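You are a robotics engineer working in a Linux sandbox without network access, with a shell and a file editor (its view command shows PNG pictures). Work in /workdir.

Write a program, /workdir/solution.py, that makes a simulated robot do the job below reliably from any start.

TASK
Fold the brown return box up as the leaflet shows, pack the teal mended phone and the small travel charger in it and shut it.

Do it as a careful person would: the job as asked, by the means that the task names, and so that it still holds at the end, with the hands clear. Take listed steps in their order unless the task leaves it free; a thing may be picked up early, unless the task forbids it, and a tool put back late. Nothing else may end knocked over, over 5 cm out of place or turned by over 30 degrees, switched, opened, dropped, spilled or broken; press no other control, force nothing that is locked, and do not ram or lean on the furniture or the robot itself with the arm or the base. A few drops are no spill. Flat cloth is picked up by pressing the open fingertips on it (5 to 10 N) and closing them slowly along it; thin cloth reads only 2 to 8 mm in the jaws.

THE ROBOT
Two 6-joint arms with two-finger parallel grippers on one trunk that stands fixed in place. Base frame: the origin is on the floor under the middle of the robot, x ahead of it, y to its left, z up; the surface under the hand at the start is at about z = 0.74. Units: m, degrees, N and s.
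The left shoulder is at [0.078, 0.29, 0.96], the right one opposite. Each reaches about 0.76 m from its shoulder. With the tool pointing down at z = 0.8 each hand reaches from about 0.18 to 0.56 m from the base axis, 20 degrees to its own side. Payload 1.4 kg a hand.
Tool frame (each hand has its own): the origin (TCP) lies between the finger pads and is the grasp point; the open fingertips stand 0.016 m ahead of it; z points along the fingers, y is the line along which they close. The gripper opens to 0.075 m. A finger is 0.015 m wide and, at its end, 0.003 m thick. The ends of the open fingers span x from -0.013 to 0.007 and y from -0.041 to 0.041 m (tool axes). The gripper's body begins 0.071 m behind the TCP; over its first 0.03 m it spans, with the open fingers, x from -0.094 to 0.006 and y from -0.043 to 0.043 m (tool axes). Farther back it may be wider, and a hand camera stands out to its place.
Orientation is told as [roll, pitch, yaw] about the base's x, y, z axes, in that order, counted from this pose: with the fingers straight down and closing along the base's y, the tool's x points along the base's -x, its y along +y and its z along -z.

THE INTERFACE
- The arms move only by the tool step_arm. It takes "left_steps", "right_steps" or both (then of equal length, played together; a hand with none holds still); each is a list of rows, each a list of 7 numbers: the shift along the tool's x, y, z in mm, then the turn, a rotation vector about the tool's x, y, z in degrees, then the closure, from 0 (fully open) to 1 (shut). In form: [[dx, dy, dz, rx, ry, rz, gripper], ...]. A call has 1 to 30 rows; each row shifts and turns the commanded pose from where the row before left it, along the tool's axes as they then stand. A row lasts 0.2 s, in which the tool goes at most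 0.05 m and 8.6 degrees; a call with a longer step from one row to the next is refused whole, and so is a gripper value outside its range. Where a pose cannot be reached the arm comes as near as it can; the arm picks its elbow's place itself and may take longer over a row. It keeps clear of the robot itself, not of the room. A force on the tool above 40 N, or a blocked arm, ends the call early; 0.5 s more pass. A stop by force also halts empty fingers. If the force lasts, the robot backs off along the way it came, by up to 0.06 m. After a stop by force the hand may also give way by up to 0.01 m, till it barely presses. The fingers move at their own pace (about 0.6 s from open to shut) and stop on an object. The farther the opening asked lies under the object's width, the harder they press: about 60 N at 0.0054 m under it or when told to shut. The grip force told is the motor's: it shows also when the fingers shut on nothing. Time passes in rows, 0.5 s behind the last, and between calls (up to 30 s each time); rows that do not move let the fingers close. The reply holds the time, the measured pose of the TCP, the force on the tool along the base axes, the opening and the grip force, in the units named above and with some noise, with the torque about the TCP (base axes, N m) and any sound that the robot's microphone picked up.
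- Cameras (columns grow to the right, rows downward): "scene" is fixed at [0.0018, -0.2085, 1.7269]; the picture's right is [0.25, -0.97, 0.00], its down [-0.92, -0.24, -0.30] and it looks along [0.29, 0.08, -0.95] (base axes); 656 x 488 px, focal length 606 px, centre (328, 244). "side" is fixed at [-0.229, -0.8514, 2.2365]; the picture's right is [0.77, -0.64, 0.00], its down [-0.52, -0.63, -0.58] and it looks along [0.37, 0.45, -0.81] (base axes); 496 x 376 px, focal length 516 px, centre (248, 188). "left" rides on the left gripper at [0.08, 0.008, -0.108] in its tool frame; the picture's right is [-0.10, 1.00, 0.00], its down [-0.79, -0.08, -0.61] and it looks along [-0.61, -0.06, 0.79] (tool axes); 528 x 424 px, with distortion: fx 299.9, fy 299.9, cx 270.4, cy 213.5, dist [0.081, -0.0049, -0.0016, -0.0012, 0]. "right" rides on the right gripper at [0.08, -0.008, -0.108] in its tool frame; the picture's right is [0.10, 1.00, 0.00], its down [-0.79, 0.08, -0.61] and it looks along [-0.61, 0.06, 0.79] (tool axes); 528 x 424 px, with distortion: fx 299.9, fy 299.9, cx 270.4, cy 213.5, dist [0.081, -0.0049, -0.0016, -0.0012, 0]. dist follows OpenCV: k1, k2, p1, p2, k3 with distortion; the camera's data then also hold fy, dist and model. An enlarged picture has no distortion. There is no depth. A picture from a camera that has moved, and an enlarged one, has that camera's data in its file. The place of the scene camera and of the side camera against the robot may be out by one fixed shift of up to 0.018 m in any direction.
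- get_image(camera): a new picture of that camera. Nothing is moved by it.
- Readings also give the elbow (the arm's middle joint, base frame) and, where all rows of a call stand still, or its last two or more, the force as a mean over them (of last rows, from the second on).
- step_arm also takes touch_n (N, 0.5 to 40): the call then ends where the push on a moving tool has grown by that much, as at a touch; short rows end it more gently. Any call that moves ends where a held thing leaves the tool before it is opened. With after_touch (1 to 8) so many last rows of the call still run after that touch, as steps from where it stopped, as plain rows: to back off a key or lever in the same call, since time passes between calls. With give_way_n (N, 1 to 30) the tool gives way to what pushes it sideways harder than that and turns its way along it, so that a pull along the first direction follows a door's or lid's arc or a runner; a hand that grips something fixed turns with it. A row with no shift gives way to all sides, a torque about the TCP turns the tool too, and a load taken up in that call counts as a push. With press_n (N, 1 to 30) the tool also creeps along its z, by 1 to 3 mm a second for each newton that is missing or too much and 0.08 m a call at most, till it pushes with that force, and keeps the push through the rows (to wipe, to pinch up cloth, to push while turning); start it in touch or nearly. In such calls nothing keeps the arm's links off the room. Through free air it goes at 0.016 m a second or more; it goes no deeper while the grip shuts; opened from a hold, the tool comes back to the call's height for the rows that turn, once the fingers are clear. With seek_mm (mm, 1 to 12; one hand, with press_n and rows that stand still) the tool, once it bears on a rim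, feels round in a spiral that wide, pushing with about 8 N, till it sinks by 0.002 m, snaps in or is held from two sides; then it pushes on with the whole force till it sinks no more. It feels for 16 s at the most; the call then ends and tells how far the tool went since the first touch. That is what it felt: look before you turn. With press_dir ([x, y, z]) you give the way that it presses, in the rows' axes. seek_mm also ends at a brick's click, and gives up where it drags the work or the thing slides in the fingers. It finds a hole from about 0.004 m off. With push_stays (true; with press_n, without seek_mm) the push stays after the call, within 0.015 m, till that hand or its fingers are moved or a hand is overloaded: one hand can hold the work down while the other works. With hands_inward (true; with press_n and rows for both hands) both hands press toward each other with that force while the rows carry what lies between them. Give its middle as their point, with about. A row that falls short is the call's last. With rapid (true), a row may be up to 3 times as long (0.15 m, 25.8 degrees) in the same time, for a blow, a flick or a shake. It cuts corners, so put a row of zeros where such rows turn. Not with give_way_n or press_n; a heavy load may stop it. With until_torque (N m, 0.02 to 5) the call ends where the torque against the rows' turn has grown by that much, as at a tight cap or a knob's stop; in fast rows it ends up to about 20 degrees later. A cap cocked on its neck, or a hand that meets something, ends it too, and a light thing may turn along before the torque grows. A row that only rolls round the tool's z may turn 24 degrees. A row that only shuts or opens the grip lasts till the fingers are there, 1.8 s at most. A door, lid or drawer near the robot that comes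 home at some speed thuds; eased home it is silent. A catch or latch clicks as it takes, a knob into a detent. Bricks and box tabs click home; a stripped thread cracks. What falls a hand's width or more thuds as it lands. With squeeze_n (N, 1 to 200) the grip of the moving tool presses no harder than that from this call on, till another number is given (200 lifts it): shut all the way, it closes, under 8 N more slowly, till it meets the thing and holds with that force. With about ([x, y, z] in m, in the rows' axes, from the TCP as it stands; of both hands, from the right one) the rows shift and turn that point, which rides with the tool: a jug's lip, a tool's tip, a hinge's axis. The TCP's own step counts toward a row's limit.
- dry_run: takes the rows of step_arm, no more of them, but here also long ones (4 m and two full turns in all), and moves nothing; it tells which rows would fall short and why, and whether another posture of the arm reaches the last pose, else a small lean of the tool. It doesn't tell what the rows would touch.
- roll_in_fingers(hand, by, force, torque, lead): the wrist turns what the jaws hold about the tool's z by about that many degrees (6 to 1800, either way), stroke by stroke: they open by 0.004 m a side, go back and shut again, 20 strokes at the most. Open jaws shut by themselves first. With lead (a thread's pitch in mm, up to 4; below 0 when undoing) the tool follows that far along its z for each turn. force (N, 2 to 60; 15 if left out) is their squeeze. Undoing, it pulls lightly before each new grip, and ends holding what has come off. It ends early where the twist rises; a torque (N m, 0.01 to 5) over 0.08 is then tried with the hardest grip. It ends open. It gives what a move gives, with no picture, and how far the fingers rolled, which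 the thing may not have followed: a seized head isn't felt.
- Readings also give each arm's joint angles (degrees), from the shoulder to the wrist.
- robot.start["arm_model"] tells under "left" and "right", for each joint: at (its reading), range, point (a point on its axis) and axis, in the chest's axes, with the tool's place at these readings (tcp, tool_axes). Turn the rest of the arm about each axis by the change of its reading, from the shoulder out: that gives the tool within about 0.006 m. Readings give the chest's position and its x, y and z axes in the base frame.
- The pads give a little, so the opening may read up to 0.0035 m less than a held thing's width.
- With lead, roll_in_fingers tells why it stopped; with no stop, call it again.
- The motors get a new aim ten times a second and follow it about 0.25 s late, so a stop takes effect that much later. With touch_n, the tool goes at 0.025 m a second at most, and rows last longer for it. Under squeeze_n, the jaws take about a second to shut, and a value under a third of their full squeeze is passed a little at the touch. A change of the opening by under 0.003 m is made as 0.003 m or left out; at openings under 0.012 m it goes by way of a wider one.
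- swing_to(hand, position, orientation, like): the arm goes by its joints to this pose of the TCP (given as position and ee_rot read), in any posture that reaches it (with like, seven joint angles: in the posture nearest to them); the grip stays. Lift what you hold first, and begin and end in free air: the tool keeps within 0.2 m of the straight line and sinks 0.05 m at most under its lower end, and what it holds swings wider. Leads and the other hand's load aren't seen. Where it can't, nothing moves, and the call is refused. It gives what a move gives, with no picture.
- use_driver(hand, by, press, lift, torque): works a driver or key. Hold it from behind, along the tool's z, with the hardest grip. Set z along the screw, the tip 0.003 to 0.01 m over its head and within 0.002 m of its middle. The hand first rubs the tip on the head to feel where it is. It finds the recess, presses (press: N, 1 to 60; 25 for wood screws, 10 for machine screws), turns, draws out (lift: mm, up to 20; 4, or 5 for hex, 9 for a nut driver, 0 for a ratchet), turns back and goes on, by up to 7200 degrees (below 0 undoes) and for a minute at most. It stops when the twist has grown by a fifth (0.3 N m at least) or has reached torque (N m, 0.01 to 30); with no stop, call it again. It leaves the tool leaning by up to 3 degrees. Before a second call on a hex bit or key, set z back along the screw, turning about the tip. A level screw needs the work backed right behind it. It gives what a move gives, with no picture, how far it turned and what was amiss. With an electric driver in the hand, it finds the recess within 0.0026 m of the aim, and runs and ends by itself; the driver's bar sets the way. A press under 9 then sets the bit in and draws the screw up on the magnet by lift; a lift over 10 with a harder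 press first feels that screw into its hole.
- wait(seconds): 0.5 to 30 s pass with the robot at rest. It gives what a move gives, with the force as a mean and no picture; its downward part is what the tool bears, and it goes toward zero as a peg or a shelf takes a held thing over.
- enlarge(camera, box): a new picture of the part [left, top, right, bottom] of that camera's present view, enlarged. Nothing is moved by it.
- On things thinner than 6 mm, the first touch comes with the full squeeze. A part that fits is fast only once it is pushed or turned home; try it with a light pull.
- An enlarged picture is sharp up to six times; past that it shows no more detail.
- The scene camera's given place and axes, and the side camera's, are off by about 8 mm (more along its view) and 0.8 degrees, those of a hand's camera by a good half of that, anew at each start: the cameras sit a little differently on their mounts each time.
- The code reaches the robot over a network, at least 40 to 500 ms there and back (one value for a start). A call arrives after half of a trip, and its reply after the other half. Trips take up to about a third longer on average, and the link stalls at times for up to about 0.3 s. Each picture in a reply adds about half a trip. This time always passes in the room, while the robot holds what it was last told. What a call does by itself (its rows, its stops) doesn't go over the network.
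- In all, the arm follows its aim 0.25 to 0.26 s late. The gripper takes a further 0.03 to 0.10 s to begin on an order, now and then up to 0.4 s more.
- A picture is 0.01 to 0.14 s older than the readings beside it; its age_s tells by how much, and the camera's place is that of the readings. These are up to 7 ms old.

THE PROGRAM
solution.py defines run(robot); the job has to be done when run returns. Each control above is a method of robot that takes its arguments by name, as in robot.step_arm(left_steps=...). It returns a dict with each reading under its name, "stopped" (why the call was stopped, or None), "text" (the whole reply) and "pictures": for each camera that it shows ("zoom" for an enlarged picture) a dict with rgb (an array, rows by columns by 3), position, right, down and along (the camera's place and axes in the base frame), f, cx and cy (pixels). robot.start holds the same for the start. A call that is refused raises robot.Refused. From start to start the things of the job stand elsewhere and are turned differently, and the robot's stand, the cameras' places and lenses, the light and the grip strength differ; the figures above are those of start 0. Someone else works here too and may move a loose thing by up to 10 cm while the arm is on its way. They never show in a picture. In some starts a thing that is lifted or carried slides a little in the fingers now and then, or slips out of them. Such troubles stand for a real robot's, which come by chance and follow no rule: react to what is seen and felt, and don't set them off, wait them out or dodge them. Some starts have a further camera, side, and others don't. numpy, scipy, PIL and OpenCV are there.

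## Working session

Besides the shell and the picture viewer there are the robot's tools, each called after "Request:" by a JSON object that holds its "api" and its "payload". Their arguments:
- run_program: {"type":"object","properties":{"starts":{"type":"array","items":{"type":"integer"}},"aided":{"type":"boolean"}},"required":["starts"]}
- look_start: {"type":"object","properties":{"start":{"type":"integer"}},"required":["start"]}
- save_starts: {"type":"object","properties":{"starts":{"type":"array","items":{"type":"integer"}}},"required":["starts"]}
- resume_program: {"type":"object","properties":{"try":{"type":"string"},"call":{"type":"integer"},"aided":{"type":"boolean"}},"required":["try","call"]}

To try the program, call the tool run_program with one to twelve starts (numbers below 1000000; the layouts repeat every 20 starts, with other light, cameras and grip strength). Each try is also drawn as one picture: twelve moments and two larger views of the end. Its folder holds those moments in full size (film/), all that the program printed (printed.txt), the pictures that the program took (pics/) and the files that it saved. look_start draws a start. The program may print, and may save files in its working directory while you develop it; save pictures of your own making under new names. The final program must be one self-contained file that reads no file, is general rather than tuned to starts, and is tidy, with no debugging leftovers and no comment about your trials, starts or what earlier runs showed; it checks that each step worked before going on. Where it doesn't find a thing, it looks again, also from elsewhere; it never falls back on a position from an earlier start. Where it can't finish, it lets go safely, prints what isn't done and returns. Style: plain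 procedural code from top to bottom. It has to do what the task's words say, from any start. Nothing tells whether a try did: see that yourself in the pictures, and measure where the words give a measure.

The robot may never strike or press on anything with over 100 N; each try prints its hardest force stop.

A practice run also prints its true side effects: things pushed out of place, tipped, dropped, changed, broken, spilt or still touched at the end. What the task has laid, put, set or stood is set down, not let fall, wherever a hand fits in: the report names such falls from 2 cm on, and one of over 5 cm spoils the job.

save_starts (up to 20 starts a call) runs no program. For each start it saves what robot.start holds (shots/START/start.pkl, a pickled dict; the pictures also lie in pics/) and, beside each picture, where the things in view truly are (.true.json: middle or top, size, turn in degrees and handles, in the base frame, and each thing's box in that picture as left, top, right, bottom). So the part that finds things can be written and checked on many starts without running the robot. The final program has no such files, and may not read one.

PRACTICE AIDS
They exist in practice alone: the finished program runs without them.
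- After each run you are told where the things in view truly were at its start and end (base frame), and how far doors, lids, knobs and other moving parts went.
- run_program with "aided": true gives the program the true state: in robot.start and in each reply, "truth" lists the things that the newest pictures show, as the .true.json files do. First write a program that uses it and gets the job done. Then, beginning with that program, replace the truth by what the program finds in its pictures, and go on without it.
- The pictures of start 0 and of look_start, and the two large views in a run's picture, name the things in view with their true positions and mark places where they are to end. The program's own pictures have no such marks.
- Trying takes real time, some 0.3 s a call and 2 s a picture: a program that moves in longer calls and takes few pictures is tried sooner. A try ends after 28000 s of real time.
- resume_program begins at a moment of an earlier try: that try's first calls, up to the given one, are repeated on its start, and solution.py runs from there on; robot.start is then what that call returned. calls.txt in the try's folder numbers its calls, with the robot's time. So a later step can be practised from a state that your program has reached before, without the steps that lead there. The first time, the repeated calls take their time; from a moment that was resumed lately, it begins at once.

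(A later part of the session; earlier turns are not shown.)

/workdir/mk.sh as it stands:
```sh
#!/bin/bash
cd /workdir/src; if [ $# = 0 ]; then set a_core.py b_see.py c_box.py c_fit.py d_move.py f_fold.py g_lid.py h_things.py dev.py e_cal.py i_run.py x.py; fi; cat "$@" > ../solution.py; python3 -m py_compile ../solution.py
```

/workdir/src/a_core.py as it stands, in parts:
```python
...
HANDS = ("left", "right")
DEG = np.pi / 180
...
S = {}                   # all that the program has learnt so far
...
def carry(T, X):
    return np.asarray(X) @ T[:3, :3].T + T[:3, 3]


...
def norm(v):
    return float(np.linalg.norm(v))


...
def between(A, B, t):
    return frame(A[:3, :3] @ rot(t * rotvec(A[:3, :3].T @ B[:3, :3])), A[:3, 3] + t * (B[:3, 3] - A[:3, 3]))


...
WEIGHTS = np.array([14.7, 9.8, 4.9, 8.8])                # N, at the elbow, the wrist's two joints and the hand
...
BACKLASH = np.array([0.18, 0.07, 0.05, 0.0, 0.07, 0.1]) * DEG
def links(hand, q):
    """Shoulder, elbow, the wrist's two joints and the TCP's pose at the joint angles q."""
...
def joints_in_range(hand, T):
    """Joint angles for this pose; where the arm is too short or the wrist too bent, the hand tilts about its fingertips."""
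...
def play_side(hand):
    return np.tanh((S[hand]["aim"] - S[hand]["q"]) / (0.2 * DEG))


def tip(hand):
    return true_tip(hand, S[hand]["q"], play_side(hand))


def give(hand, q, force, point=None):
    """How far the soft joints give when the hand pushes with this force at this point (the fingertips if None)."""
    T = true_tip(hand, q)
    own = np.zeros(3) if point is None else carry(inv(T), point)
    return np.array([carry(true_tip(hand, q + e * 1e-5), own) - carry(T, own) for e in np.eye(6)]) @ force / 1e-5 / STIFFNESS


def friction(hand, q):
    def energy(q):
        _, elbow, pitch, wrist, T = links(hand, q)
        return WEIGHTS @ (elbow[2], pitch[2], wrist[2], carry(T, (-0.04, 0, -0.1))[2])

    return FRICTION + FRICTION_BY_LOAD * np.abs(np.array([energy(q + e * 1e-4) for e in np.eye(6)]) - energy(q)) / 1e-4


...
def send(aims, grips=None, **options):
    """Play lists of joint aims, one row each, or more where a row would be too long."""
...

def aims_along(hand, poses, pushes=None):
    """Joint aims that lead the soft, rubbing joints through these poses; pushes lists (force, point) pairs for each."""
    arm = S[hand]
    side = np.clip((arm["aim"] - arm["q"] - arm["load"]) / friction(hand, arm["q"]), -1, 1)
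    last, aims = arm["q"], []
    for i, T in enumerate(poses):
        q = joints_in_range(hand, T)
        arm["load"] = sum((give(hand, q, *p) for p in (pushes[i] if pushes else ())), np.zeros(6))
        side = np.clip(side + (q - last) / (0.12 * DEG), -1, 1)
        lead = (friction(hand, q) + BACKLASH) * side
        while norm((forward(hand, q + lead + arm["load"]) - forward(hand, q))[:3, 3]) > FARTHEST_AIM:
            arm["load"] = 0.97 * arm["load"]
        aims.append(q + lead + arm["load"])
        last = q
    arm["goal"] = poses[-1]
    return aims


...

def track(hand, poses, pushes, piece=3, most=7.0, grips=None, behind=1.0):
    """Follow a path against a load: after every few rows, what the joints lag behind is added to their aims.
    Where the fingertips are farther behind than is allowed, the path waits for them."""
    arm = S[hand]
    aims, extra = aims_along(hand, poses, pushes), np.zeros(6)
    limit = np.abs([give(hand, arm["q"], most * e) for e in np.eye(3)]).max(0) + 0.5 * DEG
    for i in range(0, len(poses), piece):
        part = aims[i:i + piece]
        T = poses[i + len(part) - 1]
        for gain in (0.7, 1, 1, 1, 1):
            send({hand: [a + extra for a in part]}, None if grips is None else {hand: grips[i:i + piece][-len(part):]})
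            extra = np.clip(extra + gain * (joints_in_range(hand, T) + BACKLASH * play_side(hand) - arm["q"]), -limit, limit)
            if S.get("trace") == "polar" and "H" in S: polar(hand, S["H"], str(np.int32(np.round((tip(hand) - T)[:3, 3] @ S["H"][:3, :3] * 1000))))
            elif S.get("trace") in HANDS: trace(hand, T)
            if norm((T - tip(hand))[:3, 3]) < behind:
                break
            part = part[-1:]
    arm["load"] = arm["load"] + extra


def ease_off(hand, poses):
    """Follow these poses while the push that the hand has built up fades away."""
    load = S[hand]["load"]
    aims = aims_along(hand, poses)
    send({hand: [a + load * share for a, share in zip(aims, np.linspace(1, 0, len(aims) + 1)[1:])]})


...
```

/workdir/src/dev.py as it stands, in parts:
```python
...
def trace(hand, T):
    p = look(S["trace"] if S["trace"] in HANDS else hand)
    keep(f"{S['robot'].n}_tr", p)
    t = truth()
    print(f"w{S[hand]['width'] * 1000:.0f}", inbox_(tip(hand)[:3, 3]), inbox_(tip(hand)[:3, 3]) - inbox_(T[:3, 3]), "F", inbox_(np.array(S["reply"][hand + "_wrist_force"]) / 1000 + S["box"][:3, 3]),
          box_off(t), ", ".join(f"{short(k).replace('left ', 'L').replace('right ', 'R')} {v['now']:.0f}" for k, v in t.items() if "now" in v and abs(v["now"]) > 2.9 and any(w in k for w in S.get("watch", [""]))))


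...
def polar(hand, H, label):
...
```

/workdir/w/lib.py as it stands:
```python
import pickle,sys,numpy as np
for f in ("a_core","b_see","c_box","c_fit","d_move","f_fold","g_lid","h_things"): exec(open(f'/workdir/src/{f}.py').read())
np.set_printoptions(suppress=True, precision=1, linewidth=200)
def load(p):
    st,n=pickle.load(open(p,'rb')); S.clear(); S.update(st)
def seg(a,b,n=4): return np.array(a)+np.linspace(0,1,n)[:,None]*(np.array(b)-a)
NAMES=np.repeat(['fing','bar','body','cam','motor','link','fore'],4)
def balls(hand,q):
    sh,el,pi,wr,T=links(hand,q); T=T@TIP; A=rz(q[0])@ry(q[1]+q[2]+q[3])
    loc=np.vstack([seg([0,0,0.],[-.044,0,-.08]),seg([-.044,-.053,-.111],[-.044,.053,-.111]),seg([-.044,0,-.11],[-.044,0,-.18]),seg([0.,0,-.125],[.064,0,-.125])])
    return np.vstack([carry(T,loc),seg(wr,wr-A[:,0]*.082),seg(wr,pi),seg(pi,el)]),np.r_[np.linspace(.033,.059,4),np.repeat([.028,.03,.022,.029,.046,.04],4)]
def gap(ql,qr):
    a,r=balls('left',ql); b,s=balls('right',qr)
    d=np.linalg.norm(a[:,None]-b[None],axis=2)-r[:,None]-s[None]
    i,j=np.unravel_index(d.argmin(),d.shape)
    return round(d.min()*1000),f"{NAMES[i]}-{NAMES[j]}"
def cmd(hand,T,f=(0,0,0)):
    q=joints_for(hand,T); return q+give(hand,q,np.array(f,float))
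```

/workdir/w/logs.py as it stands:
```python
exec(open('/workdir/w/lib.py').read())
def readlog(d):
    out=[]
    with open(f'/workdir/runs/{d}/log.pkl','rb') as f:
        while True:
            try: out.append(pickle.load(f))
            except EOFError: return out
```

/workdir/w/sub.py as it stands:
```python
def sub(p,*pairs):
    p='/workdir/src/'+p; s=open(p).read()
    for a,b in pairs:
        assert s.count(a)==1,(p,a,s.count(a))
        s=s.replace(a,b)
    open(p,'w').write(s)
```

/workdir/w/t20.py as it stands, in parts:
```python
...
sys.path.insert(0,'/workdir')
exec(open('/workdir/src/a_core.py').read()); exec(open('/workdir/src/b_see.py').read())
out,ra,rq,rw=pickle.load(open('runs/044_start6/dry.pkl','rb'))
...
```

```bash
cd /workdir && cat > w/t56.py <<'E'
exec(open('/workdir/w/logs.py').read())
np.set_printoptions(precision=2)
def tau(hand,q):
    def energy(q):
        _, elbow, pitch, wrist, T = links(hand, q)
        return WEIGHTS @ (elbow[2], pitch[2], wrist[2], carry(T, (-0.04, 0, -0.1))[2])
    return -(np.array([energy(q + e * 1e-4) for e in np.eye(6)]) - energy(q)) / 1e-4
for d in sys.argv[1:]:
    L=readlog(d)
    for n,h,wh,aims,was,q,ld,goal,fix,F in L:
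        if np.abs(ld).max()>0 or len(aims)<3: continue
        mv=np.sign(aims[-1]-aims[max(0,len(aims)-5)])*(np.abs(aims[-1]-aims[max(0,len(aims)-5)])>1.5*DEG)
        if mv.any(): print(n,h[0],wh[:14].ljust(14),' '.join(f"{'- +'[int(m)+1]}{e:+.2f}/{f:.2f}" for m,e,f in zip(mv,(aims[-1]-q)/DEG,friction(h,q)/DEG)),tau(h,q)[1:5])
E
python3 w/t56.py 146_start31 144_start23 | cut -c1-140
```

```text
71 l tip_up:1331/ra --0.06/0.31 ++0.90/1.11 --0.92/0.73 --0.50/0.52 ++0.63/0.61 --0.72/0.60 [ 9.8   5.34 -0.05 -0.04]
72 l tip_up:1331/ra  +0.67/0.31 ++0.38/1.16  +0.69/0.69 --0.19/0.53  +0.24/0.61  -0.05/0.60 [10.39  4.4  -0.05 -0.04]
77 r slip_unde:1339 +-0.46/0.31 ++1.55/1.27  -0.18/0.74 --1.49/0.79 --1.63/0.79 ++1.08/0.60 [11.66  5.55  0.88  0.28]
78 r slip_unde:1339  -0.50/0.31 ++1.25/1.33  -0.94/0.70 --1.03/0.80  -1.16/0.79  +0.05/0.60 [12.4   4.6   0.9   0.28]
80 r slip_unde:1340 ++0.26/0.31 ++1.16/1.38 --0.81/0.71  +0.77/0.81  +0.77/0.77 ++0.55/0.60 [12.99  4.87  0.95  0.26]
86 l pin:1066/raise --0.13/0.31 ++1.05/1.14 +-0.12/0.69 --0.24/0.58 ++2.42/0.84  -0.20/0.60 [10.14  4.52 -0.22 -0.35]
87 l pin:1066/raise  +0.53/0.31 ++1.22/1.18  +0.04/0.66 --0.07/0.58  +0.90/0.85  -0.16/0.60 [10.6   3.82 -0.2  -0.36]
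99 r ease_off:359/f --0.40/0.31 --1.27/1.32 ++0.23/0.73 ++1.01/0.82  -0.62/0.78 --0.81/0.60 [12.34  5.24  0.96  0.26]
100 r fold_pane:1131 ++0.18/0.31 ++1.40/1.34 --0.88/0.71  -1.01/0.81 ++0.56/0.78 ++0.74/0.60 [12.53  4.95  0.93  0.27]
102 r fold_pane:1136  +0.17/0.31 ++1.49/1.39 --1.20/0.71  -0.86/0.82  +0.45/0.77  +0.56/0.60 [13.09  4.93  0.95  0.25]
171 r ease_off:359/f  -0.43/0.31 --1.93/1.56 ++0.63/0.77  +0.71/0.67  -0.35/0.69  -0.49/0.60 [15.13  6.31  0.51  0.15]
172 r fold_pane:1143 --0.35/0.31 --1.58/1.48 ++0.74/0.77  -0.54/0.67  -0.77/0.69 --0.75/0.60 [14.27  6.24  0.49  0.15]
173 l ease_off:359/u  +0.29/0.31 --1.35/1.20  +0.04/0.66 ++0.29/0.58 ++0.22/0.85 --0.12/0.60 [10.8   3.76 -0.23 -0.36]
175 l withdraw:1057/  +0.22/0.31 --0.87/1.11 --0.67/0.74 ++2.06/0.56  -0.20/0.85  -0.07/0.60 [ 9.76  5.5  -0.16 -0.36]
176 l withdraw:1058/ ++0.92/0.31 --0.42/0.75 ++0.39/0.76 ++0.56/0.51 --1.16/0.60 ++1.75/0.60 [5.36 5.93 0.   0.02]
177 r withdraw:1057/  -0.12/0.31 ++1.76/1.47 --1.36/0.78 ++2.12/0.67  -0.36/0.69  -0.51/0.60 [14.12  6.41  0.51  0.15]
178 r withdraw:1058/ -+0.01/0.31 --0.79/0.74 ++1.31/0.76 +-0.24/0.52 ++0.59/0.62 --1.32/0.60 [ 5.32  5.94  0.02 -0.05]
388 l log:2080/hold_ -+0.46/0.31 ++2.28/1.44 --3.64/0.73 ++2.60/0.65 ++1.42/0.80 ++2.00/0.60 [13.75  5.43 -0.42 -0.29]
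389 l log:2080/hold_  +0.73/0.31 ++1.29/1.45  -0.49/0.73 -+0.00/0.65  +0.96/0.80  +1.04/0.60 [13.9   5.27 -0.44 -0.29]
393 l log:2080/hold_  +0.13/0.31 ++0.53/1.43 +-1.26/0.72 -+0.89/0.63  +0.97/0.81  -0.17/0.60 [13.63  5.06 -0.38 -0.3 ]
398 l log:2080/hold_  +0.02/0.31 --1.10/1.25 +-0.45/0.71 --0.50/0.53  -0.99/0.81  -0.30/0.60 [11.47  4.87  0.06 -0.31]
405 r log:2080/raise ++0.19/0.31 ++1.54/1.00 ++0.25/0.70 --3.46/0.82 --1.21/0.77 ++1.77/0.60 [8.38 4.6  0.97 0.25]
406 r log:2080/raise  -0.39/0.31 ++1.35/1.09  -0.79/0.63 --1.14/0.83  -0.52/0.76  +0.48/0.60 [9.56 2.95 1.01 0.24]
408 r log:2080/raise ++0.54/0.31  +1.00/1.15 --0.93/0.64 ++0.82/0.85 ++0.75/0.74 ++0.89/0.60 [10.21  3.22  1.07  0.21]
431 l log:2080/ease_  +0.19/0.31 -+0.42/1.26  -0.61/0.71  +0.40/0.54 ++0.37/0.80  +0.23/0.60 [11.53  4.89  0.09 -0.3 ]
433 l log:2080/let_g ++0.69/0.31 --1.03/1.23 --1.77/0.72 ++1.55/0.52  +0.54/0.80 ++1.07/0.60 [11.22  5.18  0.04 -0.3 ]
436 l log:2080/push_ ++0.55/0.31 --0.43/0.72 +-0.05/0.68 --0.75/0.62 ++1.43/0.84 ++1.05/0.60 [ 5.04  4.08 -0.33 -0.35]
437 l log:2080/push_  +0.24/0.31 ++0.73/0.77  -0.51/0.62 -+0.52/0.56  +1.06/0.86  +0.05/0.60 [ 5.61  2.7  -0.15 -0.37]
456 l log:2080/press -+0.12/0.31 ++1.40/1.41 --1.29/0.72 ++1.45/0.64  +1.22/0.87 --2.10/0.60 [13.4   5.17 -0.4  -0.38]
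457 l log:2080/press  +0.18/0.31  +1.01/1.42  +0.55/0.72 --0.65/0.60  +1.21/0.88 --0.71/0.60 [13.53  5.01 -0.27 -0.4 ]
466 l log:2080/ease_  -0.10/0.31 --1.47/1.43 --0.72/0.72 ++0.12/0.59 ++0.17/0.88 --0.55/0.60 [13.56  5.03 -0.25 -0.4 ]
468 l log:2080/withd  +0.40/0.31 --10.27/1.42 --11.34/0.72 ++20.11/0.59  -0.01/0.88  +0.72/0.60 [13.54  5.07 -0.24 -0.4 ]
471 l log:2080/clear ++1.11/0.31  -1.52/1.43 --0.45/0.73 ++1.20/0.60  -0.22/0.87 ++0.59/0.60 [13.66  5.28 -0.29 -0.38]
472 l log:2080/clear  +0.38/0.31 --3.18/1.43 --0.14/0.73 ++1.02/0.61  +2.29/0.85  -0.32/0.60 [13.65  5.46 -0.31 -0.36]
475 r log:2080/clear  +0.20/0.31 --1.66/1.53 ++0.22/0.77 ++1.27/0.63  +0.58/0.67  +0.30/0.60 [14.78  6.27  0.39 -0.13]
476 r log:2080/clear  -0.33/0.31 ++1.77/1.52 --2.13/0.77 ++2.05/0.64  -0.06/0.67  -0.50/0.60 [14.73  6.31  0.4  -0.13]
478 l log:2080/withd +-0.38/0.31 --0.64/0.74 ++3.68/0.75 --2.78/0.51 --1.94/0.59 ++0.58/0.60 [ 5.33  5.92 -0.    0.02]
482 r log:2080/withd --0.65/0.31 --0.57/0.75 ++0.29/0.75  +0.68/0.54 --0.62/0.60 --1.45/0.60 [ 5.41  5.85 -0.08 -0.03]
```

```bash
cd /workdir && python3 - <<'E'
import sys,re; sys.path.insert(0,'w')
from sub import sub
p='/workdir/src/a_core.py'
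s=open(p).read()
a=s.index('def track('); b=s.index('def ease_off(')
s=s[:a]+'''def track(hand, poses, pushes, piece=3, most=7.0, grips=None, behind=1.0):
    """Follow a path against a load, a few rows at a time, each time from where the hand has got to. What the joints lag
    behind is added to their aims; where the fingertips are farther behind than is allowed, the path waits for them."""
    arm, extra = S[hand], np.zeros(6)
    limit = np.abs([give(hand, arm["q"], most * e) for e in np.eye(3)]).max(0) + 0.5 * DEG
    for first in range(0, len(poses), piece):
        part = list(range(first, min(first + piece, len(poses))))
        T = poses[part[-1]]
        for _ in range(5):
            way = [between(tip(hand), T, (k + 1) / len(part)) for k in range(len(part))]
            aims = aims_along(hand, way, [pushes[i] for i in part], extra)
            send({hand: aims}, None if grips is None else {hand: [grips[i] for i in part]})
            extra = np.clip(extra + 0.6 * (joints_in_range(hand, T) + BACKLASH * play_side(hand) - arm["q"]), -limit, limit)
            if S.get("trace") == "polar" and "H" in S: polar(hand, S["H"], str(np.int32(np.round((tip(hand) - T)[:3, 3] @ S["H"][:3, :3] * 1000))))
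            elif S.get("trace") in HANDS: trace(hand, T)
            if norm((T - tip(hand))[:3, 3]) < behind:
                break
            part = part[-1:]


'''+s[b:]
open(p,'w').write(s)
sub('a_core.py',('def aims_along(hand, poses, pushes=None):','def aims_along(hand, poses, pushes=None, extra=np.zeros(6)):'),
('for p in (pushes[i] if pushes else ())), np.zeros(6))','for p in (pushes[i] if pushes else ())), extra)'),
('''    last, aims = arm["q"], []
''','''    last, aims = arm["q"] - BACKLASH * play_side(hand), []
'''))
E
./mk.sh
```

```text
(no output)
```

Request:
{"api": "resume_program", "payload": {"try": "141_start31", "call": 69, "aided": true}}

```text
start 31: the program ran to its end; ended at 212 s after 87 calls; force stops 0; side effects: none; picture: runs/147_start31/film.png
truly, at the start (base frame, m): brown return box middle [0.503, 0.169, 0.747], turned -93.0 degrees; teal mended phone middle [0.51, -0.158, 0.754], turned 116.0 degrees; brown return box inside top [0.504, 0.169, 0.749], turned -93.0 degrees; small travel charger middle [0.405, -0.106, 0.757], turned 83.0 degrees; brown return box left front ear middle [0.426, 0.274, 0.747], turned to -0.0 degrees (shut 90.0, open 0.0); brown return box inner wall middle [0.376, 0.176, 0.747], turned to 0.0 degrees (shut 90.0, open 0.0); brown return box left side middle [0.508, 0.27, 0.747], turned to 0.0 degrees (shut 90.0, open 0.0); brown return box wall top middle [0.399, 0.175, 0.747], turned to 0.0 degrees (shut 90.0, open 0.0); brown return box front wall middle [0.421, 0.174, 0.747], turned to -0.0 degrees (shut 90.0, open 0.0)
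truly, at the end (base frame, m): brown return box middle [0.375, 0.236, 0.747], turned -92.0 degrees; teal mended phone middle [0.51, -0.158, 0.754], turned 116.0 degrees; brown return box inside top [0.376, 0.236, 0.749], turned -92.0 degrees; small travel charger middle [0.405, -0.106, 0.757], turned 83.0 degrees; brown return box left front ear middle [0.296, 0.34, 0.747], turned to 0.0 degrees (shut 90.0, open 0.0); brown return box left side middle [0.378, 0.337, 0.747], turned to -1.1 degrees (shut 90.0, open 0.0); brown return box inner wall middle [0.248, 0.241, 0.748], turned to -0.0 degrees (shut 90.0, open 0.0); brown return box wall top middle [0.27, 0.24, 0.748], turned to 0.0 degrees (shut 90.0, open 0.0); brown return box front wall middle [0.293, 0.239, 0.748], turned to 0.0 degrees (shut 90.0, open 0.0); brown return box left back ear middle [0.459, 0.334, 0.747], turned to 0.0 degrees (shut 90.0, open 0.0); brown return box right front ear middle [0.289, 0.146, 0.763], turned to 0.0 degrees (shut 90.0, open 0.0); brown return box back wall middle [0.456, 0.233, 0.747], turned to -0.0 degrees (shut 90.0, open 0.0); brown return box right side middle [0.371, 0.143, 0.763], turned to 51.5 degrees (shut 90.0, open 0.0); brown return box left lid wing middle [0.538, 0.321, 0.747], turned to 0.0 degrees (shut 90.0, open 0.0); brown return box right back ear middle [0.451, 0.14, 0.763], turned to -0.0 degrees (shut 90.0, open 0.0); brown return box lid middle [0.532, 0.23, 0.747], turned to -0.0 degrees (shut 90.0, open 0.0)
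truly, parts that move: brown return box left front ear turns from 90 (shut) to 0 (open) degrees: -0 at the start, -0 to -0 on the way, 0 at the end; brown return box inner wall turns from 90 (shut) to 0 (open) degrees: 0 at the start, 0 to 0 on the way, -0 at the end; brown return box left side turns from 90 (shut) to 0 (open) degrees: 0 at the start, -1.1 to 0 on the way, -1.1 at the end; brown return box wall top turns from 90 (shut) to 0 (open) degrees: 0 at the start, 0 to 0 on the way, 0 at the end; brown return box front wall turns from 90 (shut) to 0 (open) degrees: -0 at the start, -0 to -0 on the way, 0 at the end; brown return box left back ear turns from 90 (shut) to 0 (open) degrees: 0 at the start, 0 to 0 on the way, 0 at the end; brown return box back wall turns from 90 (shut) to 0 (open) degrees: -0.6 at the start, -0.6 to -0 on the way, -0 at the end; brown return box right front ear turns from 90 (shut) to 0 (open) degrees: 0 at the start, 0 to 0 on the way, 0 at the end
f 5.6 r 28 [ 1 -1 -4] true 30 r24 n-12 root -1,-0
[ 1 -1 -2] true 38 r25 n-10 root -2,-0
[ 0 -1  2] true 48 r26 n-7 root -1,-0
[2 0 1] true 54 r28 n-8 root -2,-0
[5 0 0] true 60 r27 n-8 root -2,0
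[ 4 -1 -2] true 69 r25 n-5 root -1,0
[ 2 -1 -3] true 78 r23 n-3 root -1,0
[ 5 -3 -6] true 79 r20 n-3 root -2,0
[ 4 -3 -7] true 80 r19 n-2 root -2,0
[ 4 -3 -8] true 80 r19 n-2 root -2,0
[ 4 -2 -7] true 80 r19 n-3 root -2,0
[ 3 -3 -7] true 80 r19 n-3 root -2,0
[1 1 3] true 98 r29 n-3 root -2,0
[-27   2  24] true 52 r18 n57 root -2,0
[-16   7  13] true 52 r16 n41 root -2,0
[-2  1 -1] true 52 r14 n22 root -2,0
[-1  0 -1] true 52 r11 n24 root -2,0
[ 5 -1 -4] true 52 r7 n19 root -2,0
[ 0 -3 -3] true 52 r6 n23 root -2,0
[ 2 -2 -2] true 52 r3 n23 root -2,0
[ 3 -2 -3] true 52 r2 n22 root -2,0
peak r[62 -2 15] w0 F[-3 -3  1] box-3+1-0t0 | Rside 52 
156 first 368,238,-92 Rside 53(52)
```

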